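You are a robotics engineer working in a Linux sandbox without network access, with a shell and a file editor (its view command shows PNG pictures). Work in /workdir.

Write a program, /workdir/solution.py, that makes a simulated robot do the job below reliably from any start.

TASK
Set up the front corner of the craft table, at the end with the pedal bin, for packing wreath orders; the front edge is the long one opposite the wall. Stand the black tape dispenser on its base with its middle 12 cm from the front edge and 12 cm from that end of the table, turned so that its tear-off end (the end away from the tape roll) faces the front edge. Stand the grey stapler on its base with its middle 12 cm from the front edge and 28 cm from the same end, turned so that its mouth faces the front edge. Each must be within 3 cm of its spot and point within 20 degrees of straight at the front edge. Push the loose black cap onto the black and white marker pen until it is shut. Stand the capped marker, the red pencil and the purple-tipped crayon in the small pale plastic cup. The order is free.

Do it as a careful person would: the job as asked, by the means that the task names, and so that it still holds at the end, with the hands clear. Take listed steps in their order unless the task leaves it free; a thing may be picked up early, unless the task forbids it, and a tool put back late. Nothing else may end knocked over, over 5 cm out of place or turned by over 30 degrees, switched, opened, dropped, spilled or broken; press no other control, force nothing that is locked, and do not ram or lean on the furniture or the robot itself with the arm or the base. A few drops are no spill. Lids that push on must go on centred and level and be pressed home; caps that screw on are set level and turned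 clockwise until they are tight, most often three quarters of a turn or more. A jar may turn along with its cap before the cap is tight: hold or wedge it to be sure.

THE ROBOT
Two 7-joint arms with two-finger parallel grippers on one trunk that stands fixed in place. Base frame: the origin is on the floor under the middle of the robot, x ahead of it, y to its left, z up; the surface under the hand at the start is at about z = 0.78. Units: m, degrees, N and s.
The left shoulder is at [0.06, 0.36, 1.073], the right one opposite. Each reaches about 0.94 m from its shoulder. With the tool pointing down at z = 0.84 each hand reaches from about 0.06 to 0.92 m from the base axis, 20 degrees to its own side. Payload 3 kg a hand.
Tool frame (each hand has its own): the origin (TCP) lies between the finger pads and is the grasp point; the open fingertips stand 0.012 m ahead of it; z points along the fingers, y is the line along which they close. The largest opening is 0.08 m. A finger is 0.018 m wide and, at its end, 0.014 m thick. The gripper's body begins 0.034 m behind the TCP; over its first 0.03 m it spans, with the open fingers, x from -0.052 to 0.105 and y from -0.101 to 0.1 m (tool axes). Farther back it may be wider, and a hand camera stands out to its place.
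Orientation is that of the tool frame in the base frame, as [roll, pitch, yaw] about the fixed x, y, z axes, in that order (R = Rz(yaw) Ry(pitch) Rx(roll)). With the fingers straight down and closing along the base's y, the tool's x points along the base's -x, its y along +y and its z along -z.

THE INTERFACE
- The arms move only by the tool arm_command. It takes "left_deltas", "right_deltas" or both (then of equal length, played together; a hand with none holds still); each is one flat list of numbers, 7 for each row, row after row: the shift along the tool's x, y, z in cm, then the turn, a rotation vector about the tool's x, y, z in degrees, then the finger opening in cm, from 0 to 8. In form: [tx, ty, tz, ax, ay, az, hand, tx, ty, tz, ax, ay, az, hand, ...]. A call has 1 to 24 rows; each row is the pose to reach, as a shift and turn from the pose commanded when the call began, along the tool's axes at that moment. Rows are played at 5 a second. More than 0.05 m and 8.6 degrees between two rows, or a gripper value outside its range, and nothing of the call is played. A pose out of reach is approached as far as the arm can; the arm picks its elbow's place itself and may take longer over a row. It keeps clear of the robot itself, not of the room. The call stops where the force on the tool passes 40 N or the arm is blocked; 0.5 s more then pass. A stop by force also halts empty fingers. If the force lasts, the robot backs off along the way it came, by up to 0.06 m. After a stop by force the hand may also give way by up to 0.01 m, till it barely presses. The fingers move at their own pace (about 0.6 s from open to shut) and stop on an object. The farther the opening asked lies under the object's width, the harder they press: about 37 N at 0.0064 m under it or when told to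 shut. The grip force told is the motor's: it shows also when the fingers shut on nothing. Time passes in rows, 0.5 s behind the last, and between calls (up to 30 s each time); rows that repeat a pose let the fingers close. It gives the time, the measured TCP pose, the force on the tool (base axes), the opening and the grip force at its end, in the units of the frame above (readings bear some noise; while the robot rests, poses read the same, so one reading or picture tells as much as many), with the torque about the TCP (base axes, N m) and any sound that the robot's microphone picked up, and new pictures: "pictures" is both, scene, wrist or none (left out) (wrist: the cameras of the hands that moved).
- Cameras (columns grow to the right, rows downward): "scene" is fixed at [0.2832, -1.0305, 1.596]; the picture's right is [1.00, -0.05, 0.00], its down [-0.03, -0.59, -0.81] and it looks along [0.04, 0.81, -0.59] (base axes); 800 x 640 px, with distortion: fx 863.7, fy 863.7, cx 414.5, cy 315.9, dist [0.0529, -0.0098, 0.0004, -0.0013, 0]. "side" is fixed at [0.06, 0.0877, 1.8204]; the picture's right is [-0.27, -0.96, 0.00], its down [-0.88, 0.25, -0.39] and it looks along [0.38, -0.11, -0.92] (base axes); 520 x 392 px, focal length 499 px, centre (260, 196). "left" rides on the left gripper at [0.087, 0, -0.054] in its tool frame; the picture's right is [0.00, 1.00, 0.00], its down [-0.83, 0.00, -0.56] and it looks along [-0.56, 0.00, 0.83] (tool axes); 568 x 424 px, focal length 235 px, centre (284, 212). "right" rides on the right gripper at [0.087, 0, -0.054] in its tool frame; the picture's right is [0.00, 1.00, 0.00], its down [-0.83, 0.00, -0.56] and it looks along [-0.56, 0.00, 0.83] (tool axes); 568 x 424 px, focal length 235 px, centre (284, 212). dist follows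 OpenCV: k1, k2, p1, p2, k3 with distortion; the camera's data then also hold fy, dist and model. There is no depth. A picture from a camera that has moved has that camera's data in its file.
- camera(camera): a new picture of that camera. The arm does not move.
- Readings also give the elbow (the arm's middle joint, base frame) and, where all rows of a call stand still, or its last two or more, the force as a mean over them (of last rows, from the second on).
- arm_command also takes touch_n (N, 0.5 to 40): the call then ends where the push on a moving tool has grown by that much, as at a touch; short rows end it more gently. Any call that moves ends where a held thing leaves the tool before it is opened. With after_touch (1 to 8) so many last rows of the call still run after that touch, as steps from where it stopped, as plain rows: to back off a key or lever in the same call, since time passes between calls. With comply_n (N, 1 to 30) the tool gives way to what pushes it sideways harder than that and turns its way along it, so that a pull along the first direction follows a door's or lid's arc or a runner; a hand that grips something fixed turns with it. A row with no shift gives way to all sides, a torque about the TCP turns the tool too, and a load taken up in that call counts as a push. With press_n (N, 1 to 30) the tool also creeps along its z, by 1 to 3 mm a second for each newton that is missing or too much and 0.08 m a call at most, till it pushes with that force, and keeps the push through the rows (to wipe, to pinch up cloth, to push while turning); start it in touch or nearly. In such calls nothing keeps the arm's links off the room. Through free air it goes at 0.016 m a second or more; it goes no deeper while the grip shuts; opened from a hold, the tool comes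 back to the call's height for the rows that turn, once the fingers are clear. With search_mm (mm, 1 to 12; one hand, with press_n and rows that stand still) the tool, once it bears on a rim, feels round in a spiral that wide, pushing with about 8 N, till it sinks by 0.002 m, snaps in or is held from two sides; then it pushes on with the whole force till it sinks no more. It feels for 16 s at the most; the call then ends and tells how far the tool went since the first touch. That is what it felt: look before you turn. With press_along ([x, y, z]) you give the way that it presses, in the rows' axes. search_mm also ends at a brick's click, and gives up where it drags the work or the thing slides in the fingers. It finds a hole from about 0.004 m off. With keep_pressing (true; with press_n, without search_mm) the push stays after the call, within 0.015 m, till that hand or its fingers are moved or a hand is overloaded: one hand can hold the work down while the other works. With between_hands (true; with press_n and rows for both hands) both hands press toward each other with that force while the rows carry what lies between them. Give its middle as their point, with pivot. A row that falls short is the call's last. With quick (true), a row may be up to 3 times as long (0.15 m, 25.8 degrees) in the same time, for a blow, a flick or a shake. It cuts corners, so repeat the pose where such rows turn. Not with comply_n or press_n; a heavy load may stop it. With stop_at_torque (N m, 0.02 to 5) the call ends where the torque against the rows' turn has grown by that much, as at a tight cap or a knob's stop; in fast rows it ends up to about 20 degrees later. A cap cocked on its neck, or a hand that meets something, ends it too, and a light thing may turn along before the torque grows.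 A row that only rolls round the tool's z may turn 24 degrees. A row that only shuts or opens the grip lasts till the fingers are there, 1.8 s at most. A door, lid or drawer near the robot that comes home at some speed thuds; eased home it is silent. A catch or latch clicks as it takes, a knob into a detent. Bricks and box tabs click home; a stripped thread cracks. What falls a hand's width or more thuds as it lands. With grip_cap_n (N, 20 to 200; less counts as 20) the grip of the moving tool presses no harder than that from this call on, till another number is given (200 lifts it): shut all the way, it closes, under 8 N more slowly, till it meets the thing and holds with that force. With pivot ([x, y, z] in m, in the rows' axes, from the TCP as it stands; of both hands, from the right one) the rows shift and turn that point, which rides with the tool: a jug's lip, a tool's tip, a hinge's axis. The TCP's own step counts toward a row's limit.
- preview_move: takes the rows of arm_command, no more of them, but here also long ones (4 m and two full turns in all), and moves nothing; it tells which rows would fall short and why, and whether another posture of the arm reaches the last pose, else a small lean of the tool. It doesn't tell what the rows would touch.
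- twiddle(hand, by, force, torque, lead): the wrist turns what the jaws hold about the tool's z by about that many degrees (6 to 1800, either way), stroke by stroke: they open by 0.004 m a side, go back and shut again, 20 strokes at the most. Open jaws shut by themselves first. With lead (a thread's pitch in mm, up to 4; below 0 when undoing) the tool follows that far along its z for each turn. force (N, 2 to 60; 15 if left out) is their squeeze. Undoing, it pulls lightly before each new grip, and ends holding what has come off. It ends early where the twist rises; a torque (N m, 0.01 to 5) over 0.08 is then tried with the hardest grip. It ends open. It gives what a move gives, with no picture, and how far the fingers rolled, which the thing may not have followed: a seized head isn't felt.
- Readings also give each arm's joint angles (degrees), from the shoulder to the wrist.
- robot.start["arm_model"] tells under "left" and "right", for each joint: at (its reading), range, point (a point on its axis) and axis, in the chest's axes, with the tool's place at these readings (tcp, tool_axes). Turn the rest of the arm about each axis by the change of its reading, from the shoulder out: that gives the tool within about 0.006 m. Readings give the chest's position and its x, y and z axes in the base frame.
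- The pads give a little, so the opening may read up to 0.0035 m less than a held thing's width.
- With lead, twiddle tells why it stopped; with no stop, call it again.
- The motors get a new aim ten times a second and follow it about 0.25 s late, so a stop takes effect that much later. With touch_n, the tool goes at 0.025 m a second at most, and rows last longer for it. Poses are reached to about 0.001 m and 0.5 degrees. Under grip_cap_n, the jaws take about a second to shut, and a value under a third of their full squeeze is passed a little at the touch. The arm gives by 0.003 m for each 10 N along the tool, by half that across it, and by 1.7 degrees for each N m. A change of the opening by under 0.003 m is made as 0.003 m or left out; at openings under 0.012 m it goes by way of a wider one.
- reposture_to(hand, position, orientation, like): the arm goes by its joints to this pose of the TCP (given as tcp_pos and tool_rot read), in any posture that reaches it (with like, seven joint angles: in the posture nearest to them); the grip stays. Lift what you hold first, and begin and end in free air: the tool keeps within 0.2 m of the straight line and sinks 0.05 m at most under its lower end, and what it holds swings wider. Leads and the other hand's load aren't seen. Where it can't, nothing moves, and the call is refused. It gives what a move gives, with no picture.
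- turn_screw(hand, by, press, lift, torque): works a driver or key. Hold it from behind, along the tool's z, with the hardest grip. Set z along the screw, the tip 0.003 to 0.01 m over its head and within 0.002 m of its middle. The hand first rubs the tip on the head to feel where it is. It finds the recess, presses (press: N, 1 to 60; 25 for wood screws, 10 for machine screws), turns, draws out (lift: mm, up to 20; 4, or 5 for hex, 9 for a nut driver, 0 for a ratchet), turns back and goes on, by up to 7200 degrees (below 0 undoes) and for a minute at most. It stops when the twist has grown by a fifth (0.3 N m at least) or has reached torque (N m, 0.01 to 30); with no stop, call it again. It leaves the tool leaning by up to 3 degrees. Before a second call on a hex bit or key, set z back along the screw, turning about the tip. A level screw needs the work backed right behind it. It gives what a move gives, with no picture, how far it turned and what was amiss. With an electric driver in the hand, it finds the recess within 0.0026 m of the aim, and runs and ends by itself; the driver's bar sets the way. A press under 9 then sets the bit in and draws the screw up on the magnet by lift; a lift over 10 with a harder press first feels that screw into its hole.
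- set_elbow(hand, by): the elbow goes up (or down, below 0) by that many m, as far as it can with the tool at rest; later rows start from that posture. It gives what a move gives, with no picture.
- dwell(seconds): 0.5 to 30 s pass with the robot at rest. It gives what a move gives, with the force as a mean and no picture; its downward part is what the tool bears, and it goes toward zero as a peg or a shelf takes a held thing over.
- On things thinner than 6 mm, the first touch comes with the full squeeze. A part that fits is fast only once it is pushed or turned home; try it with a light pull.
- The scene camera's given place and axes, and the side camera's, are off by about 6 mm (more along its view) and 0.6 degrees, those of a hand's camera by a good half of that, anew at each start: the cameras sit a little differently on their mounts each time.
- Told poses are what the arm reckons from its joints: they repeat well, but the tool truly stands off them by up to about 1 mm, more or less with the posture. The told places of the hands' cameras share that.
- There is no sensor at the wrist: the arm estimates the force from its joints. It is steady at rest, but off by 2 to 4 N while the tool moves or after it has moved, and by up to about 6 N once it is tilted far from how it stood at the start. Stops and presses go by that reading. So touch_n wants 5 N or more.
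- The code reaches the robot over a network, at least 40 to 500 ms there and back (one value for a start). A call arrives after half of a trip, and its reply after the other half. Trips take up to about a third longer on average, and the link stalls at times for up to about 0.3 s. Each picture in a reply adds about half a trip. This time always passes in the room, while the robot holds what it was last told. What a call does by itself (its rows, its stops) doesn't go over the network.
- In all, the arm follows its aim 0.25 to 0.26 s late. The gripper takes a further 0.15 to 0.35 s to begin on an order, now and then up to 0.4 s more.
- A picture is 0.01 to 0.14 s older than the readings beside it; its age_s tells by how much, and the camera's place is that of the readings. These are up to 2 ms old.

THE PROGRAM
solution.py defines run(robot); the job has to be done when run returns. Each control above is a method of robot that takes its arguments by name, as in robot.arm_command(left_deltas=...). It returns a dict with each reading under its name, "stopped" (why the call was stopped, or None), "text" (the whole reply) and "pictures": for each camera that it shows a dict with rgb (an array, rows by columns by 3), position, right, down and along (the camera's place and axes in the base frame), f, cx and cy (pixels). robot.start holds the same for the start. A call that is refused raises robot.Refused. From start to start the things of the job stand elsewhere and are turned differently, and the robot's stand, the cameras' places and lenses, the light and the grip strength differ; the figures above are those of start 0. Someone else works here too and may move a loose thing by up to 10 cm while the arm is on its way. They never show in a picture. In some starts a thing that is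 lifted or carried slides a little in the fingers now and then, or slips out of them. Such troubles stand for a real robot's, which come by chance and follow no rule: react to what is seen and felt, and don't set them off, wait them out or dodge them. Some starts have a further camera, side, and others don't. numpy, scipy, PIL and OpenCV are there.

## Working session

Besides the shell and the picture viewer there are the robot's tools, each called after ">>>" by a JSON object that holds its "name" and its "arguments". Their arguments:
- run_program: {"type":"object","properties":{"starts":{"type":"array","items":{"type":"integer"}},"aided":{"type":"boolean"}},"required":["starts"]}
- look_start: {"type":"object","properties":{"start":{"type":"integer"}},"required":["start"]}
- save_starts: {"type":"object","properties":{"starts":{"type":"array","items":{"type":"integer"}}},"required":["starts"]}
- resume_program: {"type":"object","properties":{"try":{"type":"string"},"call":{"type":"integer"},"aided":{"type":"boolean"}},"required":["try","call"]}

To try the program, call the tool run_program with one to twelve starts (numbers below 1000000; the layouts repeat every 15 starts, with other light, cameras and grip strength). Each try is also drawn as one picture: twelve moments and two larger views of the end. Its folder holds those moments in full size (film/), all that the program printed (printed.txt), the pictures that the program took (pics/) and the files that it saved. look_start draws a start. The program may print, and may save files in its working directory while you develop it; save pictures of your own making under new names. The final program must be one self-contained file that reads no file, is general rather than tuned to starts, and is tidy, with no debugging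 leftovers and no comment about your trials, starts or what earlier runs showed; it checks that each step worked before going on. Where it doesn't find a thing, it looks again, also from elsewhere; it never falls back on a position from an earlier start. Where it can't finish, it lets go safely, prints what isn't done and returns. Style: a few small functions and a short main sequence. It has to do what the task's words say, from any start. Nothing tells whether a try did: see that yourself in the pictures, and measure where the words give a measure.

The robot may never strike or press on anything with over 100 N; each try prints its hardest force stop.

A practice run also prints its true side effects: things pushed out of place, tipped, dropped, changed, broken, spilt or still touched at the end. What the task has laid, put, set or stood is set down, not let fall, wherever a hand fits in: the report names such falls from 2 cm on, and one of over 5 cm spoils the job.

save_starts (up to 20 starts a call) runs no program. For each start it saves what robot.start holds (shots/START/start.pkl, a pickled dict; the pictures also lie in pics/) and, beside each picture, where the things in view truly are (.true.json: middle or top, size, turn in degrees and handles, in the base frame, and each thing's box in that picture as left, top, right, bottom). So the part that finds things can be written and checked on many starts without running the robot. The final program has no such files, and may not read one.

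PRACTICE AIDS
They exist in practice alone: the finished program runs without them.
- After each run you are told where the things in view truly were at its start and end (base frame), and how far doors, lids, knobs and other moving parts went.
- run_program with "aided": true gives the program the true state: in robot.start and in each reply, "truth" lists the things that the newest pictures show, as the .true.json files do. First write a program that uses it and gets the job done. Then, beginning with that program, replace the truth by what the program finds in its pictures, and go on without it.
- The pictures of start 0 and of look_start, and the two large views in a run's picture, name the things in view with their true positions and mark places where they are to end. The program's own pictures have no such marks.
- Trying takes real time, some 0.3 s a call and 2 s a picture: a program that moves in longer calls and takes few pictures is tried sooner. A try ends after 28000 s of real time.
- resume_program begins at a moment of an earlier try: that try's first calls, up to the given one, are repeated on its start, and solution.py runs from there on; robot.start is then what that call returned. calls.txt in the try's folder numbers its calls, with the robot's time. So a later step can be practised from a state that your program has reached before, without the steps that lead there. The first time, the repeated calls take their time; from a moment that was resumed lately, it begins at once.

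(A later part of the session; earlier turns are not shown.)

```bash
cd /workdir; cat src/00_head.py src/10_shapes.py src/20_vision.py
```

```text
"""Set up the craft table's corner: tape dispenser, stapler, and three pens in the cup."""
from collections import namedtuple
from contextlib import suppress
from copy import copy
from itertools import compress, product
from operator import itemgetter

import cv2
import numpy as np
from scipy.ndimage import map_coordinates, maximum_filter1d
from scipy.spatial import KDTree
from scipy.spatial.transform import Rotation

UP = np.array([0.0, 0.0, 1.0])
CAMERA = np.array([0.0866, 0, -0.0537])         # a hand camera's nominal place and axes in the tool frame
CAMERA_AXES = np.array([[0, 1, 0], [-0.8271, 0, -0.562], [-0.562, 0, 0.8271]])
FINGERTIPS = 0.0125                             # how far they stand ahead of the TCP
Place = namedtuple('Place', 'origin axis')      # where a shape is: its origin and its +x
first = itemgetter(0)


class Setback(Exception):
    """A step did not work; it may be tried again after a fresh look."""


class NoRoom(Setback):
    """No hand has room and reach for a step."""


def level(degrees):
    """Horizontal unit vector with this azimuth."""
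    angle = np.radians(degrees)
    return np.stack([np.cos(angle), np.sin(angle), 0 * angle], -1)


def azimuth(vector):
    return np.degrees(np.arctan2(vector[1], vector[0]))


def wrap(degrees):
    return (degrees + 180) % 360 - 180


def placed(points, place):
    """Points of a shape, moved to a place."""
    x, y, z = place.axis + [1e-9, 0, 0]
    flat = np.hypot(x, y)
    return place.origin + points @ np.array([place.axis, [-y / flat, x / flat, 0], [-z * x / flat, -z * y / flat, flat]])


# ---------------------------------------------------------------- shapes
# A shape is a list of (colour, convex point set), listed from underneath to on top.
# Its +x is its front: the tear-off end, the mouth, the nib, the point, the cap's mouth.

def turned(*profile):
    """Solid of revolution about x, from (x, radius) pairs in mm."""
    a = np.linspace(0, 2 * np.pi, 24, endpoint=False)
    return np.vstack([np.c_[np.full_like(a, x), r * np.cos(a), r * np.sin(a)] for x, r in profile]) / 1000


def extruded(half_width, *outline, y=0):
    """Prism along y, from (x, z) pairs in mm."""
    return np.array([(x, y + side * half_width, z) for x, z in outline for side in (-1, 1)]) / 1000


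def disc(x, z, radius):
    return [(x + radius * np.cos(a), z + radius * np.sin(a)) for a in np.linspace(0, 2 * np.pi, 16, endpoint=False)]


SHAPES = {
    'dispenser': [
        ('black', extruded(28, (-75, 0), (-74, 26), (-64, 36), (-33, 50), (0, 37), (30, 32), (30, 0))),
        ('black', extruded(28, (30, 0), (30, 32), (75, 32), (75, 0))),
        ('black', extruded(28, (48, 32), (57, 55), (71, 55), (75, 48), (75, 32))),
        ('tape', extruded(9.5, *[p for p in disc(-29, 42, 29.5) if p[1] > 50])),
        ('tape', extruded(9.5, (-25, 71.5), (66, 56)))],
    'stapler': [
        ('black', extruded(18.5, (-72, 0), (-72, 9), (72, 9), (72, 0))),
        ('grey', extruded(11, (29, 10), (63, 10))),
        ('any', extruded(10, (-40, 22), (66, 33), (66, 42), (-40, 30))),
        ('black', extruded(12, (-70, 9), (-70, 27), (-39, 29), (-39, 9))),
        ('grey', np.vstack([extruded(17, (-62, 27), (-62, 37), (0, 48), (56, 51), (58, 42)),
                            extruded(10, (-72, 26), (-72, 38), (-55, 45), (0, 55), (45, 57), (67, 53), (69, 43))]))],
    'marker': [
        ('black', turned((50, 1.6), (60, 1.6))),
        ('black', turned((30, 5.4), (50, 5.4))),
        ('white', turned((-60, 7.5), (-58, 9), (-37, 9))),
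        ('black', turned((-37, 9), (-6.5, 9))),
        ('white', turned((-6.5, 9), (30, 9)))],
    'cap': [('black', turned((-21.5, 9), (22.5, 9))), ('gloss', turned((-21.5, 9)))],
    'pencil': [
        ('any', turned((73, 3.5), (86, 0.5))),
        ('pink', turned((-86, 3.4), (-77, 3.4))),
        ('metal', turned((-77, 3.7), (-63, 3.7))),
        ('red', turned((-63, 3.7), (73, 3.7)))],
    'crayon': [
        ('purple', turned((-46, 3.8), (-41, 3.8))),
        ('purple', turned((29, 3.7), (46, 1.6))),
        ('white', turned((-41, 4), (29, 4)))],
    'cup': [
        ('pale', turned((0, 23.5), (60, 27.8))),
        ('rim', turned((60, 27.8))),
        ('hollow', turned((60, 25)))],
}
SHAPES['capped marker'] = SHAPES['marker'][2:] + [('black', turned((30, 9), (75, 9)))]
SHAPES['fallen cap'] = [('gloss', turned((-22.5, 9), (22.5, 9)))]
PENS = ('capped marker', 'crayon', 'pencil')
WIDTH = {name: 2 * max(points[:, 1].max() for _, points in shape) for name, shape in SHAPES.items()}
OPENING = {name: min(0.08, width + 0.024) for name, width in WIDTH.items()}
ENDS = {name: (min(points[:, 0].min() for _, points in shape), max(points[:, 0].max() for _, points in shape))
        for name, shape in SHAPES.items()}
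# The gripper's body, its camera and the wrist, in the tool frame.
BODY = [extruded(102, (x, z), (x + 11, z)) for x, z in ((-22, -34), (0, -34), (11, -34), (-33, -60), (22, -60), (-33, -100), (22, -100))]
BODY += [extruded(20, (-52, -39), (-52, -80), (-30, -39)), extruded(28, (70, -38), (105, -38), (105, -78), (30, -50))]
BODY += [turned((-220, 50), (-100, 47))[:, ::-1]]


def fingers(opening):
    """The two fingers in the tool frame."""
    profiles = ([(0, 12), (14, 12), (15, -6), (0, -6)], [(9, -6), (17, -6), (27, -30), (27, -45), (4, -45)])
    return [np.array([(x, side * (500 * opening + y), z) for x in (-9, 9) for y, z in profile]) / 1000
            for profile in profiles for side in (-1, 1)]


def filled(solids, spacing):
    """Points all over some convex point sets, about this far apart."""
    points = np.vstack([np.linspace(*solid[np.array(np.triu_indices(len(solid)))], 50).reshape(-1, 3) for solid in solids])
    return points[np.unique(np.rint(points / spacing) @ [1, 1e3, 1e6], return_index=True)[1]]


CLOUDS = {name: filled([points for _, points in shape], 0.003) for name, shape in SHAPES.items()}

# Height of a resting shape's origin, and of what shows of it from above.
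REST = dict(dispenser=0, stapler=0, marker=0.009, cap=0.0225, pencil=0.0037, crayon=0.004, cup=0)
TOP = dict(dispenser=0.055, stapler=0.045, marker=0.009, cap=0.04, pencil=0.004, crayon=0.004, cup=0.06)
for heights in (REST, TOP):
    heights.update(dict.fromkeys(['capped marker', 'fallen cap'], heights['marker']))
UPRIGHT = dict(cup=UP, cap=-UP)
# The edges of a finger's black pad that the hand's camera sees, in mm; y counts from the pad's face.
PAD_OUTLINE = [(8.1, 0.9, 10.5), (8.1, 9.9, 10.5), (8.1, 10, -3.6), (-11.4, 10, -3.6), (-11.4, 2, -3.6)]


def resting(name, x, y, heading, table_z):
    return Place(np.array([x, y, table_z + REST[name]]), UPRIGHT.get(name, level(heading)))


# ---------------------------------------------------------------- seeing

SURE, LIKELY, EXPECTED = 0.75, 0.62, 0.5      # matches; the last will do where a thing is expected


def above(value, edge, softness):
    return 0.5 + 0.5 * np.tanh((value - edge) / (2 * softness))


def colour_maps(rgb):
    """How much each pixel looks like each colour, judged against the table's wood in the same picture."""
    logs = np.log(cv2.GaussianBlur(rgb.astype(np.float32), (0, 0), 0.7) + 6)
    light, warm = logs.mean(2), logs[..., 0] - logs[..., 2]
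    green = logs[..., 1] - (logs[..., 0] + logs[..., 2]) / 2
    wood = (warm > 0.4) & (abs(green - 0.04) < 0.1) & (light > 3.8)
    if wood.sum() < 500:
        raise Setback('no table in the picture')
    wood &= warm > np.percentile(warm[wood], 85) - 0.15        # the floor's wood is duller
    warm, green = warm - np.median(warm[wood]), green - np.median(green[wood])
    light -= np.median(light[wood])
    wood = ((abs(warm) < 0.2) & (abs(green) < 0.06) & (light > -0.7)).astype(np.float32)
    light -= cv2.GaussianBlur(light * wood, (0, 0), 20) / (cv2.GaussianBlur(wood, (0, 0), 20) + 1e-3)
    plain = above(green, -0.11, 0.02) * above(-green, -0.04, 0.015)
    neutral = above(-warm, 0.25, 0.05) * plain
    black = above(-light - 0.3 * np.minimum(warm, 0), 0.5, 0.08) * above(green, -0.15, 0.03)
    wood = above(warm, -0.17, 0.05) * above(-abs(green), -0.05, 0.012) * (1 - black)
    return dict(
        black=black, wood=wood, glow=np.clip(0.7 + warm / 2 + light / 4, 0, 1),
        gloss=np.maximum(black, above(-warm, 0.3, 0.05) * plain * above(-light, 0.15, 0.05)),
        flat=np.maximum(wood, plain * above(-warm, 0, 0.05) * (cv2.erode(light, np.ones((5, 5))) < 0.15)),
        void=above(-light, 1.9, 0.1),
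        white=neutral * above(light, -0.05, 0.08),
        grey=above(-warm, 0.42, 0.05) * plain * (1 - black / 2),
        metal=above(-warm, 0.15, 0.05) * above(green, -0.13, 0.02),
        tape=above(green, 0.04, 0.012) * above(warm, -0.4, 0.05) * (1 - black),
        red=above(-green, 0.14, 0.035) * above(warm, 0, 0.06) * above(-light, 0.1, 0.07),
        pink=above(-green, 0.06, 0.02) * above(warm, -0.3, 0.06) * above(light, -0.3, 0.07),
        purple=above(-green, 0.1, 0.025) * above(-warm, 0.18, 0.05),
        pale=above(-warm, 0.12, 0.04) * plain * above(light, -0.55, 0.08),
        rim=neutral * above(light - cv2.GaussianBlur(light, (0, 0), 3), 0.04, 0.04),
        hollow=neutral * above(-light, -0.1, 0.08))


def paint(outlines, size, margin):
    """Label picture: 1.. for the convex outlines in order, and the next number for a margin round them."""
    labels = np.zeros(size, np.uint8)
    for number, outline in enumerate(outlines, 1):
        cv2.fillConvexPoly(labels, cv2.convexHull(np.round(outline * 16).astype(np.int32)), number, shift=4)
    if margin:
        grown = cv2.dilate(labels, cv2.getStructuringElement(cv2.MORPH_ELLIPSE, (2 * margin + 1,) * 2))
        labels[(labels == 0) & (grown > 0)] = len(outlines) + 1
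    return labels


def part_weights(shape, areas):
    """Small parts count for more than their area; the margin counts for a third."""
    weights = np.sqrt(areas[:-1]) * [colour != 'any' for colour, _ in shape]
    return np.append(weights / (weights.sum() + 1e-9) * 2 / 3, 1 / 3)


def climb(score, steps, halvings=4, at=0):
    """Pattern search for the best score. Gives it and its arguments."""
    at = at + np.zeros(len(steps))
    best = score(at)
    for size in 0.5 ** np.arange(halvings + 1):
        for _ in range(10):
            before = best
            for move in size * np.vstack([np.diag(steps), -np.diag(steps)]):
                value = score(at + move)
                if value > best:
                    best, at = value, at + move
            if best == before:
                break
    return best, at


class View:
    """A hand camera's picture, in which shapes are looked for. Its maps run from 0 to 255."""
    ZOOM = 2

    def __init__(self, picture, shift):
        self.origin = picture['position'] + shift
        self.axes = np.array([picture['right'], picture['down'], picture['along']])
        self.focal = picture['f'] * self.ZOOM
        self.centre = np.array([picture['cx'], picture['cy']]) * self.ZOOM - 0.5
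        self.maps = {colour: cv2.resize(np.uint8(255 * values), None, fx=self.ZOOM, fy=self.ZOOM)
                     for colour, values in colour_maps(picture['rgb']).items()}
        self.size = self.maps['wood'].shape
        self.shades = cv2.GaussianBlur(np.sqrt(picture['rgb'], dtype=np.float32), (0, 0), 0.6)
        self.clear = np.full(self.size, 255, np.uint8)

    def screened(self, solids):
        """The view without what these convex point sets hide."""
        view = copy(self)
        view.clear = self.clear * ~self.covered(solids, 10)
        return view

    def project(self, points):
        seen = (points - self.origin) @ self.axes.T
        return self.centre + self.focal * seen[..., :2] / np.maximum(seen[..., 2:], 0.01)

    def shows(self, points):
        return map_coordinates(self.clear, self.project(points)[:, ::-1].T, order=0).mean() > 230

    def covered(self, solids, margin):
        """The pixels that these convex point sets cover, with a margin."""
        return paint([self.project(points) for points in solids], self.size, margin) > 0

    def layers(self, shape):
        """The map that each part of a shape, and last its margin, should light up."""
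        own = tuple(sorted({colour for colour, _ in shape} - {'any'}))
        if own not in self.maps:
            self.maps[own] = self.maps['wood'] // 2 + ~np.max([self.maps[colour] for colour in own], 0) // 2
        return [self.maps.get(colour, self.clear) for colour, _ in shape] + [self.maps[own]]

    def match(self, shape, place):
        """From 0 to 1, how well the picture shows this shape at this place. Hidden parts count as doubtful."""
        outlines = [self.project(placed(points, place)) for _, points in shape]
        corners = np.vstack(outlines)
        low, high = np.floor(corners.min(0)).astype(int) - 9, np.ceil(corners.max(0)).astype(int) + 9
        (left, top), (right, bottom) = np.maximum(low, 0), np.minimum(high, self.size[::-1])
        if right <= left or bottom <= top or np.prod(high - low) > 2e6:
            return 0.0
        labels = paint([outline - low for outline in outlines], (high - low)[::-1], 8)
        areas = np.bincount(labels.ravel(), minlength=len(shape) + 2)[1:]
        window = np.s_[top:bottom, left:right]
        labels = labels[top - low[1]:bottom - low[1], left - low[0]:right - low[0]] * (self.clear[window] > 0)
        gains = [(layer[window][labels == number] / 255 - 0.35).sum() for number, layer in enumerate(self.layers(shape), 1)]
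        means = 0.35 + gains / np.maximum(areas, 1)
        return float(np.exp(part_weights(shape, areas) @ np.log(means + 0.1)) - 0.1)

    def tracer(self, shape, place):
        """A function that tells, from 0 to 1, how well the edges that a shape shows at a place fit at places close by."""
        solids = sorted((points for _, points in shape), key=lambda points: np.linalg.norm(placed(points, place) - self.origin, axis=1).min())
        hidden, edges = np.uint8(self.clear == 0), []
        for points in solids:
            pixels = self.project(placed(points, place))
            ring = points[cv2.convexHull(np.float32(pixels), returnPoints=False).ravel()]
            for a, b in zip(ring, np.roll(ring, 1, 0)):
                count = int(np.sqrt(np.linalg.norm(b - a) / 0.001)) + 1
                spots = a + np.outer(np.arange(0.5, count), b - a) / count
                seen = self.project(placed(np.vstack([a, b, spots]), place))
                free = map_coordinates(hidden, seen[2:, ::-1].T, order=0, cval=1) == 0
                across = (seen[1] - seen[0])[::-1] * [1, -1]
                edges += [(*spot, *across / np.linalg.norm(across)) for spot in spots[free]]
            hidden |= self.covered([placed(points, place)], 0)
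        spots, across = np.split(np.reshape(edges, (-1, 5)), [3], 1)

        def score(place, reach):
            pixels = np.float32((self.project(placed(spots, place)) + [reach * across, -reach * across] + 0.5) / self.ZOOM - 0.5)
            steps = np.linalg.norm(np.diff(cv2.remap(self.shades, pixels, None, cv2.INTER_LINEAR), axis=0), axis=2)
            return float(np.mean(steps / (steps + 1.5)))
        return score if edges else lambda *_: 0.0

    def refine(self, shape, place, halvings=4):
        """Slide and turn a shape on the table till it fits best. Gives (match, place)."""
        along = level(azimuth(place.axis))

        def moved(by):
            turn = Rotation.from_rotvec(UP * by[2:].sum())
            return Place(place.origin + by[0] * along + by[1] * np.cross(UP, along), turn.apply(place.axis))
        steps = [0.004, 0.003] + [0.05] * bool(abs(place.axis[2]) < 0.9)
        best, by = climb(lambda by: self.match(shape, moved(by)), steps, halvings)
        return best, moved(by)

    def plan_view(self, layer, xs, ys, z):
        """A map, from 0 to 1, as it would look from straight above if all lay at height z; rows are x, columns y."""
        pixels = self.project(np.stack(np.broadcast_arrays(xs[:, None], ys, z), -1)).astype(np.float32)
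        return cv2.remap(layer, pixels[..., 0], pixels[..., 1], cv2.INTER_LINEAR) / np.float32(255)

    def search(self, name, bounds, table_z, cell=0.002):
        """The few best resting places of a thing within (x0, x1, y0, y1), as (match, place), the best first."""
        shape, reach = SHAPES[name], int((np.abs(np.vstack([p for _, p in SHAPES[name]])).max() + 0.012) / cell)
        xs, ys = (np.arange(low - reach * cell, high + reach * cell, cell) for low, high in np.reshape(bounds, (2, 2)))
        plans = [self.plan_view(layer & self.clear, xs, ys, table_z + TOP[name]) for layer in self.layers(shape)]
        headings = [0] if name in UPRIGHT else np.arange(0, 360, 5 if name == 'pencil' else 10)
        votes = []
        for heading in headings:
            outlines = [placed(p, resting(name, 0, 0, heading, 0))[:, 1::-1] / cell + reach for _, p in shape]
            labels = paint(outlines, (2 * reach + 1,) * 2, 3)
            areas = np.bincount(labels.ravel(), minlength=len(shape) + 2)[1:]
            votes.append(sum(weight * np.log(0.1 + cv2.matchTemplate(plan, np.float32((labels == number) / area), cv2.TM_CCORR).clip(0))
                             for number, (plan, weight, area) in enumerate(zip(plans, part_weights(shape, areas), areas), 1) if weight))
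        best, turn = np.max(votes, 0), np.argmax(votes, 0)
        found = []
        for _ in range(6):
            i, j = np.unravel_index(best.argmax(), best.shape)
            for flip in (0,) if name in UPRIGHT else (0, 180):
                guess = resting(name, xs[i + reach], ys[j + reach], headings[turn[i, j]] + flip, table_z)
                found.append(self.refine(shape, guess, 2))
            cv2.circle(best, (int(j), int(i)), 20, -9, -1)
        return sorted(found, key=first, reverse=True)


def camera_shift(pictures, opening):
    """How far a hand's camera sits off its nominal place (tool frame), judged by the outline of the finger pads."""
    light = np.median([np.log(picture['rgb'].mean(2) + 6) for picture in pictures], 0)
    light = cv2.GaussianBlur(light, (0, 0), 0.8)
    outline = np.array(PAD_OUTLINE) / 1000 + [0, opening / 2, 0]
    line = np.vstack([np.linspace(a, b, 12)[2:-2] for a, b in zip(outline, outline[1:])])
    ahead = np.repeat(np.diff(outline, axis=0), 8, 0) / 100
    line, ahead = np.vstack([line, line * [1, -1, 1]]), np.vstack([ahead, ahead * [-1, 1, -1]])

    def pixels(points):
        seen = (points - CAMERA) @ CAMERA_AXES.T
        return pictures[0]['f'] * seen[..., 1::-1] / seen[..., 2:] + [pictures[0]['cy'] - 0.5, pictures[0]['cx'] - 0.5]
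    outward = (pixels(line + ahead) - pixels(line))[:, ::-1] * [-1, 1]
    outward /= np.linalg.norm(outward, axis=1, keepdims=True)
    best = np.zeros(3)
    for step, gap in ((0.0015, 2.5), (0.0005, 1.5), (0.0001, 1)):
        shifts = best + step * np.array(list(product(range(-8, 9), repeat=3)))
        outside, inside = (map_coordinates(light, (pixels(line - shifts[:, None]) + way * gap * outward).T, order=1)
                           for way in (1, -1))
        best = shifts[np.tanh(2 * (outside - inside)).mean(0).argmax()]
    return best


def find_corner(views, table_z, cell=0.003):
    """The table's front corner at the bin's end (the right one, facing the wall), with the way to the wall as axis."""
    xs, ys = np.arange(0, 1.1, cell), np.arange(-0.9, 0.4, cell)
    rises, seen = 0, 0.5
    for view in views:
        mask, glow, wood = (view.plan_view(layer, xs, ys, table_z)
                            for layer in (view.clear, view.maps['glow'], view.maps['wood']))
        mask = cv2.erode(mask, np.ones((5, 5)))
        rises += mask * [np.tanh(20 * np.gradient(glow, axis=axis)) * np.roll(wood, -2, axis) for axis in (0, 1)]
        seen += mask

    def edge(axis, heading, cells):
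        ray = np.zeros((2 * cells + 1,) * 2, np.float32)
        cv2.line(ray, (cells, cells), np.rint(cells + cells * level(heading)[1::-1]).astype(int), 1)
        return cv2.filter2D(rises[axis] / seen, -1, ray / ray.sum(), borderType=cv2.BORDER_CONSTANT).clip(0)
    found = []
    for heading in np.arange(-20.0, 21):
        strength = (edge(0, heading + 90, 120) ** 2 * edge(1, heading, 120) * edge(1, heading, 12)) ** 0.25
        i, j = np.unravel_index(strength.argmax(), strength.shape)
        found.append((strength[i, j], xs[i], ys[j], heading))
    strength, x, y, heading = max(found)
    return strength, Place(np.array([x, y, table_z]), level(heading))


def carve(views, known, xs, ys, table_z):
    """Heights that other things may have: as high as no view sees the table or the mat through that point."""
    votes = [view.clear * np.where((view.maps['flat'] > 127) | view.covered(known, 14), *np.float32([-9, 1])) for view in views]
    heights = np.zeros((len(xs), len(ys)), np.float32)
    for height in np.arange(0.01, 0.095, 0.01):
        heights[sum(view.plan_view(vote, xs, ys, table_z + height) for view, vote in zip(views, votes)) > 1.5] = height
    return cv2.morphologyEx(heights, cv2.MORPH_OPEN, np.ones((7, 7)))
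```

```bash
cd /workdir; cat src/30_reach.py src/40_table.py
```

```text
# ---------------------------------------------------------------- reaching
# A pose is (x, y, z, yaw, pitch). At pitch 0 the fingers point down and the camera stands on the
# side that yaw points to; a positive pitch tips the fingers toward that side.

def tool_axes(poses):
    """Rotation matrices of poses: their columns are the tool's x, y and z."""
    yaw, pitch = np.moveaxis(np.radians(np.asarray(poses, float)[..., 3:]), -1, 0)
    c, s, cp, sp = np.cos(yaw), np.sin(yaw), np.cos(pitch), np.sin(pitch)
    return np.stack([np.stack(axis, -1) for axis in
                     ([cp * c, cp * s, sp], [s, -c, 0 * c], [sp * c, sp * s, -cp])], -1)


def pose_with(point, target, yaw, pitch):
    """The pose that brings a point of the tool frame to a target."""
    return np.array([*(target - tool_axes([0, 0, 0, yaw, pitch]) @ point), yaw, pitch])


def view_pose(target, yaw, tilt, distance):
    """The pose from which the camera looks at a target, tilted from the vertical toward yaw."""
    return pose_with(CAMERA + distance * CAMERA_AXES[2], target, yaw, tilt + 34.2)


def shifted(pose, by):
    return pose + [*by, 0, 0]


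def steps_along(way):
    """Poses along a way that lie no farther apart than the arm's rows may."""
    way = np.array(way)
    way[:, 3] = np.unwrap(way[:, 3], period=360)
    strides = np.diff(way, axis=0)
    lengths = np.maximum(np.linalg.norm(strides[:, :3], axis=1) / 0.035, np.linalg.norm(strides[:, 3:], axis=1) / 7)
    gone = np.cumsum([0, *lengths + 1e-9])
    at = np.linspace(0, gone[-1], int(np.ceil(gone[-1])) + 1)[1:]
    return np.stack([np.interp(at, gone, values) for values in way.T], 1)


class Arm:
    """An arm's kinematics."""

    def __init__(self, start, name):
        model, chest = start['arm_model'][name], np.array(start['chest position'])
        self.side = 1 if name == 'left' else -1
        self.at, self.axes, self.tool = np.array(model['at']), np.array(model['axis']), np.transpose(model['tool_axes'])
        self.points, self.tcp = chest + model['point'], chest + model['tcp']
        self.low, self.high = np.transpose(model['range'])

    def forward(self, joints):
        """Tool positions, tool axes and Jacobians for rows of joint angles."""
        turn, shift, axes, points = np.eye(3)[None].repeat(len(joints), 0), 0, [], []
        for axis, point, angle in zip(self.axes, self.points, np.radians(joints - self.at).T):
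            axes.append(turn @ axis)
            points.append(turn @ point + shift)
            turn = turn @ Rotation.from_rotvec(np.outer(angle, axis)).as_matrix()
            shift = points[-1] - turn @ point
        tcp, axes = turn @ self.tcp + shift, np.stack(axes, 1)
        jacobian = np.concatenate([np.cross(axes, tcp[:, None] - np.stack(points, 1)), 0.3 * axes], 2)
        return tcp, turn @ self.tool, jacobian.transpose(0, 2, 1)

    def polar(self, poses):
        """Poses as (radius, bearing, z, roll, pitch) about the shoulder, the roll within the wrist's range."""
        x, y = (poses[..., :2] - self.points[0, :2]).T
        bearing = np.degrees(np.arctan2(y, x))
        middle = 180 - self.side * np.maximum(45 - abs(poses[..., 4]), 0)
        return np.stack([np.hypot(x, y), bearing, poses[..., 2],
                         middle + wrap(poses[..., 3] - bearing - middle), poses[..., 4]], -1)

    def sweep(self, start, end):
        """Poses along the way that swings round the shoulder from one pose to another."""
        radius, bearing, z, roll, pitch = np.linspace(self.polar(start), self.polar(end), 30).T
        return np.c_[self.points[0, :2] + radius[:, None] * level(bearing)[..., :2], z, bearing + roll, pitch]

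    def solve(self, poses):
        """Joint angles for poses, and the degrees that they keep from the limits (negative: out of reach)."""
        _, bearing, _, roll, _ = self.polar(poses).T
        joints = np.tile([0.0, 10, 0, 130, 0, 40, 0], (len(poses), 1))
        joints[:, 0], joints[:, 6] = -self.side * bearing, self.side * (roll - 180)
        for step in range(60):
            aims = poses * [1, 1, 1, 1, min(1, step / 20)]
            tcp, axes, jacobian = self.forward(joints)
            twist = Rotation.from_matrix(tool_axes(aims) @ axes.transpose(0, 2, 1)).as_rotvec()
            error = np.hstack([aims[:, :3] - tcp, 0.3 * twist])
            ease = -0.3 * ((2 * joints - self.low - self.high) / (self.high - self.low)) ** 7
            ease[:, 2] -= 0.002 * joints[:, 2]
            transposed = jacobian.transpose(0, 2, 1)
            change = np.degrees(ease + (transposed @ np.linalg.solve(
                jacobian @ transposed + 1e-4 * np.eye(6), error[..., None] - jacobian @ ease[..., None]))[..., 0])
            joints = np.clip(joints + change / np.maximum(1, abs(change).max(1, keepdims=True) / 12), self.low, self.high)
        room = np.minimum(joints - self.low, self.high - joints)
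        room[:, 3] = np.minimum(joints[:, 3] - 35, 3 * (self.high[3] - joints[:, 3]))
        return joints, np.where(np.linalg.norm(error, axis=1) < 0.003, room.min(1), -99)


# ---------------------------------------------------------------- the table

CELL = 0.002
XS, YS = np.arange(0, 1.2, CELL), np.arange(-0.9, 0.9, CELL)
SPOTS = dict(dispenser=(0.12, 0.12), stapler=(0.12, 0.28))      # from the front edge, from the bin's end
CAPS, ALIKE_ENDS = ('cap', 'fallen cap'), ('stapler', 'fallen cap')
SEEN_IN_CUP = {'capped marker': 0.43, 'crayon': 0.6, 'pencil': 0.3}     # the least matches
CUP_FLOOR, CUP_RIM = (0.003, 0.0205), (0.06, 0.025)             # height and inner radius


def cells(points):
    return tuple(np.rint((points[..., k] - axis[0]) / CELL).astype(int).clip(0, len(axis) - 1)
                 for k, axis in enumerate((XS, YS)))


def in_cup(name, cup, foot, rim, end):
    """A pen on its end (0 or 1) in the cup; foot and rim tell where it is at these levels, 1 being at the wall."""
    low, high = (cup.origin + [*(np.array(at) / max(1, np.hypot(*at)) * (radius - WIDTH[name] / 2)), height]
                 for at, (height, radius) in ((foot, CUP_FLOOR), (rim, CUP_RIM)))
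    axis = (high - low) / np.linalg.norm(high - low) * (-1) ** end
    return Place(low - ENDS[name][end] * axis, axis)


def over_rim(name, cup, place):
    """What stands out of the cup of a pen's shape. A standing crayon's sleeve takes on the colours round it."""
    cut, sign = (cup.origin[2] + CUP_RIM[0] - place.origin[2]) / place.axis[2], np.sign(place.axis[2])
    return [('any' if (name, colour) == ('crayon', 'white') else colour,
             np.c_[sign * np.maximum(sign * points[:, 0], sign * cut), points[:, 1:]])
            for colour, points in SHAPES[name] if (sign * (points[:, 0] - cut)).max() > 0.003]


def showing(name, place, views):
    """The three nearest views that show a thing's place."""
    views = sorted(views, key=lambda view: np.linalg.norm(view.origin - place.origin))
    return [view for view in views if view.shows(placed(CLOUDS[name], place))][:3] or views[:1]


def agreement(name, place, views):
    """How well a thing matches at about this place in two views."""
    fits = [view.refine(SHAPES[name], place, 1) for view in showing(name, place, views)]
    return np.mean(sorted(match * (np.linalg.norm(at.origin - place.origin) < 0.015) for match, at in fits)[-2:])


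class Table:
    """What is known of the table and of the things on it."""

    def __init__(self):
        self.z, self.corner, self.places, self.shut, self.seen_in_cup = 0.78, None, {}, False, set()
        self.clutter = np.zeros((len(XS), len(YS)), np.float32)

    def spot(self, inward, along):
        return placed(np.array([inward, along, 0]), self.corner)

    def pens_in_cup(self):
        return [name for name in PENS if name in self.places and abs(self.places[name].axis[2]) > 0.5]

    def solids(self, without=()):
        return [placed(points, place) for name, place in self.places.items() if name not in without
                for _, points in SHAPES[name]]

    def lift(self, points, margin, without=(), floor=-0.003):
        """How far each set of points must rise to keep a margin from the things and to stay over the floor."""
        heights = self.clutter.copy()
        for name in set(self.places) - set(without):
            cloud = placed(CLOUDS[name], self.places[name])
            np.maximum.at(heights, cells(cloud), cloud[:, 2] - self.z)
        size = 2 * round(margin / CELL) + 1
        heights = cv2.dilate(heights, cv2.getStructuringElement(cv2.MORPH_ELLIPSE, (size, size)))[cells(points)]
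        return (self.z + np.where(heights > 0, np.maximum(heights + margin, floor), floor) - points[..., 2]).max(-1)

    def clears(self, points, margin, without=()):
        return self.lift(points, margin, without) < 0

    def off_edges(self, points):
        """How far points lie inside the front edge and the bin's end."""
        return ((points[..., :3] - self.corner.origin) @ np.transpose([self.corner.axis, np.cross(UP, self.corner.axis)])).min(-1)

    def search(self, name, views, near=None):
        """The best (match, place) of a thing that rests on the table, anywhere or within 13 cm of a place."""
        found = []
        for view in views:
            middle, reach = (near.origin[:2], 0.13) if near else (view.origin[:2], np.array([0.25, 0.42]))
            low, high = np.maximum(middle - reach, self.corner.origin[:2]), middle + reach
            if (high - low).min() > 0.01:
                found += view.search(name, np.transpose([low, high]), self.z)
        places = [place for _, place in sorted(found, key=first, reverse=True)]
        free = self.clears(np.reshape([[*place.origin[:2], self.z] for place in places], (-1, 1, 3)), 0.008, [name])
        found = [(agreement(name, place, views) + 0.04 * bool(near and near.axis @ place.axis > 0 and name in ALIKE_ENDS), place)
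                 for place in list(compress(places, free))[:8]]
        return max(found, key=first, default=(0, None))

    def find(self, name, views):
        """Look for a thing where it was, then round there. Tells whether it was seen."""
        before = self.places[name]
        before = before._replace(origin=np.array([*before.origin[:2], self.z + REST[name]]))
        match, place = max((view.refine(SHAPES[name], before) for view in views), key=first)
        if match < SURE:
            elsewhere = self.search(name, views, before)
            if elsewhere[0] > match + 0.12:
                match, place = elsewhere
        moved = np.linalg.norm(place.origin - before.origin) > 0.012
        if match < (EXPECTED if not moved else SURE if name in CAPS else LIKELY):
            return False
        for pen in self.pens_in_cup() if name == 'cup' else ():
            self.places[pen] = self.places[pen]._replace(origin=self.places[pen].origin + place.origin - before.origin)
        self.places[name] = place
        return True

    def confirm(self, name, view):
        if not self.find(name, [view]):
            raise Setback(f'the {name} is not where it was')

    def find_in_cup(self, name, views):
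        """Look for a pen in the cup; two views must agree. Tells whether it was seen there."""
        cup = self.places['cup']

        def match(at, end):
            place = in_cup(name, cup, at[:2], at[2:], end)
            matches = sorted(view.match(over_rim(name, cup, place), place) for view in views)
            return (matches[-2] + np.mean(matches)) / 2
        guesses = [(np.r_[level(foot)[:2], size * level(rim)[:2]], end)
                   for foot, rim, size, end in product(range(0, 360, 40), range(0, 360, 15), (0.4, 0.75, 1), (0, 1))]
        guesses.sort(key=lambda guess: match(*guess))
        best, at, end = max(((*climb(lambda at: match(at, end), [0.3, 0.3, 0.15, 0.15], 2, at), end)
                             for at, end in guesses[-3:]), key=first)
        if best >= SEEN_IN_CUP[name]:
            self.places[name] = in_cup(name, cup, at[:2], at[2:], end)
            self.seen_in_cup.add(name)
        return best >= SEEN_IN_CUP[name]

    def locate(self, views):
        strength, corner = find_corner(views, self.z)
        if strength < 0.3:
            raise Setback("the table's corner is not to be seen")
        self.corner = corner

    def discover(self, names, views, least):
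        """Look all over the table, between the known things, for a thing that has one of these shapes."""
        views, found = [view.screened(self.solids(names)) for view in views], []
        for name in names:
            match, place = self.search(name, views)
            if match >= least:
                found.append((np.mean([view.match(SHAPES[name], place) for view in showing(name, place, views)]), name, place))
        if found:
            _, name, place = max(found)
            self.places[name] = place

    def take_stock(self, views):
        """Find the things in views of the whole table. A pen counts as in the cup until it is seen elsewhere."""
        self.clutter[:] = 0
        for name in [name for name in self.places if name not in self.pens_in_cup()]:
            if name in CAPS or not self.find(name, views):
                del self.places[name]
        for name in ('dispenser', 'stapler', 'cup', 'capped marker' if self.shut else 'marker', 'pencil', 'crayon'):
            if name not in self.places or name in self.pens_in_cup():
                self.discover([name], views, SURE if name in self.seen_in_cup else LIKELY)
        if not self.shut:
            self.discover(CAPS, views, SURE)
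        self.seen_in_cup &= set(self.pens_in_cup())
        self.clutter = carve(views, self.solids(), XS, YS, self.z)

    def goal(self, name):
        return Place(self.spot(*SPOTS[name]), -self.corner.axis)

    def is_done(self, name):
        if name in SPOTS and name in self.places:
            place, goal = self.places[name], self.goal(name)
            return np.linalg.norm(place.origin - goal.origin) < 0.018 and place.axis @ goal.axis > np.cos(np.radians(12))
        return name in self.pens_in_cup()

    def things_at(self, name, place):
        """The other things that a thing would touch at this place."""
        tree = KDTree(placed(CLOUDS[name], place))
        return [other for other, at in self.places.items() if other != name and tree.query(placed(CLOUDS[other], at))[0].min() < 0.008]

    def free_places(self, name, headings):
        """Places in the table's front part with room for a thing."""
        places = [resting(name, *self.spot(inward, along)[:2], heading, self.z) for inward, along, heading
                  in product(np.arange(0.1, 0.35, 0.04), np.arange(0.2, 0.8, 0.05), headings)
                  if inward > 0.3 or along > 0.38]
        free = self.clears(np.array([placed(CLOUDS[name][::5], place) for place in places]), 0.03, [name])
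        return [place for place, room in zip(places, free) if room]
```

```bash
cd /workdir; cat src/50_hand.py; cat src/90_main.py
```

```text
# ---------------------------------------------------------------- the hands

Load = namedtuple('Load', 'name place points')      # a held thing, in the tool frame
BODY_POINTS = filled(BODY, 0.012)
CARRY = 0.03                                        # the least height at which things are carried
PALM = extruded(100, (18, -34), (18, -50))           # the edge of the body that the camera sees


class Hand(Arm):
    """An arm with its gripper and camera."""

    def __init__(self, robot, name, readings, table):
        super().__init__(robot.start, name)
        self.robot, self.name, self.readings, self.table = robot, name, readings, table
        self.opening, self.load, self.other = 0.08, None, None
        self.camera_shift, self.heard_snap = np.zeros(3), False

    def read(self, key):
        return np.array(self.readings[f'{self.name}_{key}'])

    def frame(self):
        return self.read('tcp_pos'), Rotation.from_euler('xyz', self.read('tool_rot'), degrees=True).as_matrix()

    def pose(self):
        tcp, axes = self.frame()
        return np.array([*tcp, azimuth(axes[:, 1]) + 90, np.degrees(np.arctan2(axes[2, 0], -axes[2, 2]))])

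    def picture(self):
        return self.robot.camera(camera=self.name)['pictures'][self.name]

    def view(self, picture, frame):
        """A view in which the hand and its load hide no thing by mistake."""
        tcp, axes = frame
        screens = [PALM, *fingers(self.read('grip_width'))] + ([self.load.points] if self.load else [])
        return View(picture, axes @ self.camera_shift).screened([tcp + points @ axes.T for points in screens])

    def look(self):
        return self.view(self.picture(), self.frame())

    def check_load(self):
        """See how the held thing sits in the fingers by now."""
        (name, held, _), (tcp, axes) = self.load, self.frame()
        view = View(self.picture(), axes @ self.camera_shift).screened([tcp + PALM @ axes.T])
        shape = [('any' if colour == 'gloss' else colour, points) for colour, points in SHAPES[name]]
        spread = np.array([0.005, 0.001, 0.002, 0.06 if name == 'cap' else 0.12])       # likely shifts and turn

        def slid(by):
            turn = Rotation.from_rotvec([0, by[3], 0])
            return Place(tcp + axes @ (turn.apply(held.origin) + by[:3]), axes @ turn.apply(held.axis))

        def fit(start, reach):
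            return climb(lambda by: 0.4 * view.match(shape, slid(by)) + 0.6 * trace(slid(by), reach)
                         - 0.003 * np.sum((by / spread) ** 2), spread * reach / 8, 2, start)
        trace = view.tracer(shape, self.load_place())
        starts = [spread * [shift, 0, 0, turn] for shift, turn in product((-1, 0, 1), repeat=2)]
        self.take(name, slid(max((fit(fit(start, 4)[1], 1.5) for start in starts), key=first)[1]))

    def rows(self, poses):
        tcp, axes = self.frame()
        turns = Rotation.from_matrix(axes.T @ tool_axes(poses)).as_rotvec(degrees=True)
        for before, turn in zip(turns, turns[1:]):
            if np.linalg.norm(turn - before) > 180:         # go on past a half turn
                turn *= 1 - 360 / np.linalg.norm(turn)
        rows = np.c_[100 * (poses[:, :3] - tcp) @ axes, turns, np.full(len(poses), 100 * self.opening)]
        return {self.name + '_deltas': rows.ravel().tolist()}

    def play(self, poses, **options):
        """One call of the arm. Tells whether it was stopped."""
        self.readings.update(self.robot.arm_command(**self.rows(poses), **options))
        self.heard_snap |= 'snap' in self.readings['text']
        for hand in (self, self.other):
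            felt = hand is self and 'left the tool' in str(self.readings['stopped'])
            if hand.load and (felt or hand.read('grip_width') < 0.55 * WIDTH[hand.load.name]):
                name = hand.load.name
                hand.grip(OPENING[name])
                raise Setback(f'the {name} slipped out of the fingers')
        return bool(self.readings['stopped'])

    def follow(self, steps):
        steps = np.vstack([steps, steps[-1:]])
        for row in range(0, len(steps), 24):
            if self.play(steps[row:row + 24]):
                raise Setback(f'the {self.name} hand was stopped on its way')

    def move(self, *poses):
        """Straight from pose to pose."""
        self.follow(np.vstack([steps_along(ends) for ends in zip([self.pose(), *poses], poses)]))

    def feel(self, pose, force=6):
        """Slowly toward a pose, until a touch has stopped the hand twice at one place. Gives the distance left."""
        least = np.inf
        for _ in range(4):
            way = pose - self.pose()
            way[3] = wrap(way[3])
            steps = np.linspace(pose - way, pose, 2 + int(np.linalg.norm(way[:3]) / 0.0014))[1:]
            touched = any(self.play(steps[row:row + 24], touch_n=force) for row in range(0, len(steps), 24))
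            left = np.linalg.norm(pose[:3] - self.pose()[:3])
            if not touched or abs(left - least) < 0.001:
                break
            least = min(least, left)
        return left

    def grip(self, opening):
        self.opening = opening
        if opening:
            self.load = None
        self.readings.update(self.robot.arm_command(**{self.name + '_deltas': [0] * 6 + [100 * opening]}))
        return self.read('grip_width')

    def take(self, name, place):
        """Note that the fingers hold a thing that was at this place; they have drawn it between them."""
        tcp, axes = self.frame()
        axis = place.axis @ axes * [1, 0, 1]
        place = Place(tcp + axes @ ((place.origin - tcp) @ axes * [1, 0, 1]), axes @ axis / np.linalg.norm(axis))
        self.load = Load(name, Place((place.origin - tcp) @ axes, place.axis @ axes), (placed(CLOUDS[name][::3], place) - tcp) @ axes)
        self.table.places.pop(name, None)

    def load_place(self):
        tcp, axes = self.frame()
        return Place(tcp + axes @ self.load.place.origin, axes @ self.load.place.axis)

    def points_at(self, poses, opening, with_load=False):
        """Points all over the hand at each pose."""
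        points = [BODY_POINTS, filled(fingers(opening), 0.006)] + ([self.load.points] if with_load and self.load else [])
        return np.float32(poses[:, None, :3]) + np.float32(np.vstack(points)) @ np.float32(tool_axes(poses).transpose(0, 2, 1))

    def rate(self, plans, opening, without):
        """How good each row of poses is, by the room round the hand and in its joints; -inf if it won't do."""
        poses, back = np.unique(np.reshape(plans, (-1, 5)).round(3), axis=0, return_inverse=True)
        points = self.points_at(poses, opening)
        room = sum(self.table.clears(points, margin, without) * 1 for margin in (0.002, 0.007, 0.016))
        coarse, near = np.unique(np.round(poses * [50, 50, 50, 1, 1]) / [50, 50, 50, 1, 1], axis=0, return_inverse=True)
        ease = self.solve(coarse)[1][near.ravel()]
        room, ease = (values[back.ravel()].reshape(len(plans), -1).min(1) for values in (room, ease))
        return np.where((room > 0) & (ease > 2), room + np.minimum(ease, 30) / 10, -np.inf)

    def can_follow(self, steps):
        picks = np.unique(np.linspace(0, len(steps) - 1, 24).astype(int))
        return 'every row is in reach' in self.robot.preview_move(**self.rows(steps[picks]))['text']

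    def routes(self, goal):
        """Ways to a pose that clear the things on the table. What is held goes the lowest way, and not over an edge."""
        start = self.pose()
        ways = [self.sweep(start, goal)]
        if self.load:
            aside = np.outer(np.sin(np.linspace(0, np.pi, len(ways[0]))), np.cross(UP, level(azimuth(goal - start))))
            ways += [np.c_[np.linspace(start, goal, len(aside))[:, :3] + bulge * aside, ways[0][:, 3:]]
                     for bulge in (0, 0.06, -0.06, 0.12, -0.12)]
        costs = []
        for way in ways:
            points = self.points_at(way, max(self.opening, self.read('grip_width')), True)
            lifts = self.table.lift(points, 0.018, floor=CARRY - 0.002)
            way[:, 2] += maximum_filter1d(lifts, 9).clip(0)
            costs.append(way[:, 2].mean() + 0.1 * np.linalg.norm(np.diff(way[:, :2], axis=0), axis=1).sum()
                         + (self.load is not None and 3 * (0.1 - self.table.off_edges(way)).clip(0).mean()))
        for way in [ways[k] for k in np.argsort(costs)[:3]] + [shifted(ways[0], more * UP) for more in (0.06, 0.14)]:
            yield np.vstack([steps_along(part) for part in ([start, way[0]], way, [way[-1], goal])])

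    def travel(self, goal, *then):
        """Go to a pose, if the arm can follow a clear way there and on through further poses. Tells whether it went."""
        for steps in self.routes(goal):
            if self.can_follow(np.vstack([steps, *map(steps_along, zip([goal, *then], then))])):
                self.follow(steps)
                return True
        return False

    def unwind(self, goal):
        """Rise well clear of the table and take the easiest posture for a pose over the goal. Tells whether it could."""
        start, goal = (shifted(pose, max(0, self.table.z + 0.3 - pose[2]) * UP) for pose in (self.pose(), goal))
        self.move(start)
        x, y, z, yaw, pitch = goal.tolist()
        with suppress(self.robot.Refused):
            self.readings.update(self.robot.reposture_to(
                hand=self.name, position=[x, y, z], orientation=[180, -pitch, wrap(yaw)], like=self.solve(goal[None])[0][0].tolist()))
        return is_near(self.pose(), goal)

    def is_far_from(self, goal):
        """Whether the way to a pose is long, or begins with the elbow askew."""
        change = abs(self.polar(goal) - self.polar(self.pose()))
        return (change > [0.25, 45, 1, 60, 60]).any() or abs(self.read('joint angles')[2]) > 45

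    def park(self):
        home = np.array([0.4, 0.52 * self.side, self.table.z + 0.37, 180, 0])
        if not (is_near(self.pose(), home) or self.unwind(home) or self.travel(home)):
            raise Setback(f'the {self.name} hand finds no way aside')


Option = namedtuple('Option', 'cost hand poses later aim', defaults=[(), None])


def is_near(pose, other):
    return np.linalg.norm(pose[:3] - other[:3]) < 0.03 and abs(wrap(pose[3:] - other[3:])).max() < 8


def ranked(options, opening, without=()):
    """The options that have room and are in reach, as (score, option), the best first."""
    rated = []
    for hand in sorted({option.hand for option in options}, key=lambda hand: hand.side):
        own = [option for option in options if option.hand is hand]
        effort = abs(hand.polar(np.array([option.poses[0] for option in own])) - hand.polar(hand.pose())) @ [1, 0.01, 1, 0.002, 0.002]
        scores = hand.rate([[*option.poses, *option.later] for option in own], opening, without)
        rated += zip(scores - effort - [option.cost for option in own], own)
    return sorted((entry for entry in rated if entry[0] > -np.inf), key=first, reverse=True)


def approach(options, opening, without=()):
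    """Take a hand to the first pose of the best option that its arm can follow."""
    best = [option for _, option in ranked(options, opening, without)[:8]]
    for number, option in enumerate(best * 2):
        hand = option.hand
        if not hand.other.load:
            hand.other.park()
        if not hand.load:
            hand.opening = opening
        if number == len(best) or not hand.load and hand.is_far_from(option.poses[0]):
            hand.unwind(option.poses[0])
        if hand.travel(*option.poses):
            return option
    raise NoRoom('no hand has room and reach for it')


def home_in(table, name, options, opening, without=()):
    """Approach a thing, look again from there, and start over if that calls for another approach."""
    for _ in range(4):
        hand = approach(options(), opening, without).hand
        table.confirm(name, hand.look())
        best = ranked([option for option in options() if option.hand is hand and is_near(option.poses[0], hand.pose())], opening, without)
        if best:
            return best[0][1]
    raise Setback(f'the {name} does not stay in its place')


ROUNDS, TRIES = 16, 6       # surveys in all, and tries at one job


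def let_go(table, hands):
    """Set down whatever is still held, and take the hands out of the way."""
    for hand in hands[::-1]:
        if hand.load:
            put_aside(table, hand)
    for hand in hands:
        hand.park()


def give_up(table, hands):
    """The last resort: lower what is held straight down and open the fingers."""
    for hand in hands:
        with suppress(Setback):
            if hand.load:
                hand.feel(shifted(hand.pose(), (table.z - hand.pose()[2]) * UP))
                hand.grip(OPENING[hand.load.name])
                hand.move(shifted(hand.pose(), 0.15 * UP))


def report(table):
    for name in JOBS:
        if not table.is_done(name):
            print(f'Not done: the {name} is not in its place.')
        elif name in PENS and name not in table.seen_in_cup:
            print(f'Not confirmed: the {name} was stood in the cup but is not to be seen there.')
        else:
            print(f'Done: the {name} is in its place.')


def run(robot):
    table, readings = Table(), dict(robot.start)
    hands = left, right = [Hand(robot, name, readings, table) for name in ('left', 'right')]
    left.other, right.other = right, left
    failures = dict.fromkeys([None, *JOBS], 0)
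    for round_number in range(ROUNDS):
        name = None
        try:
            if round_number:
                let_go(table, hands)
            survey(table, hands, round_number)
            to_do = [name for name in JOBS if not table.is_done(name) and failures[name] < TRIES]
            if not to_do:
                break
            for name in sorted(to_do, key=lambda name: (name == 'pencil', failures[name] // 2)):
                JOBS[name](table, hands, name)
        except (Setback, robot.Refused) as trouble:
            print(f'Setback: {trouble}')
            failures[name] += 1
    with suppress(Setback, robot.Refused):
        let_go(table, hands)
    give_up(table, hands)
    report(table)
```

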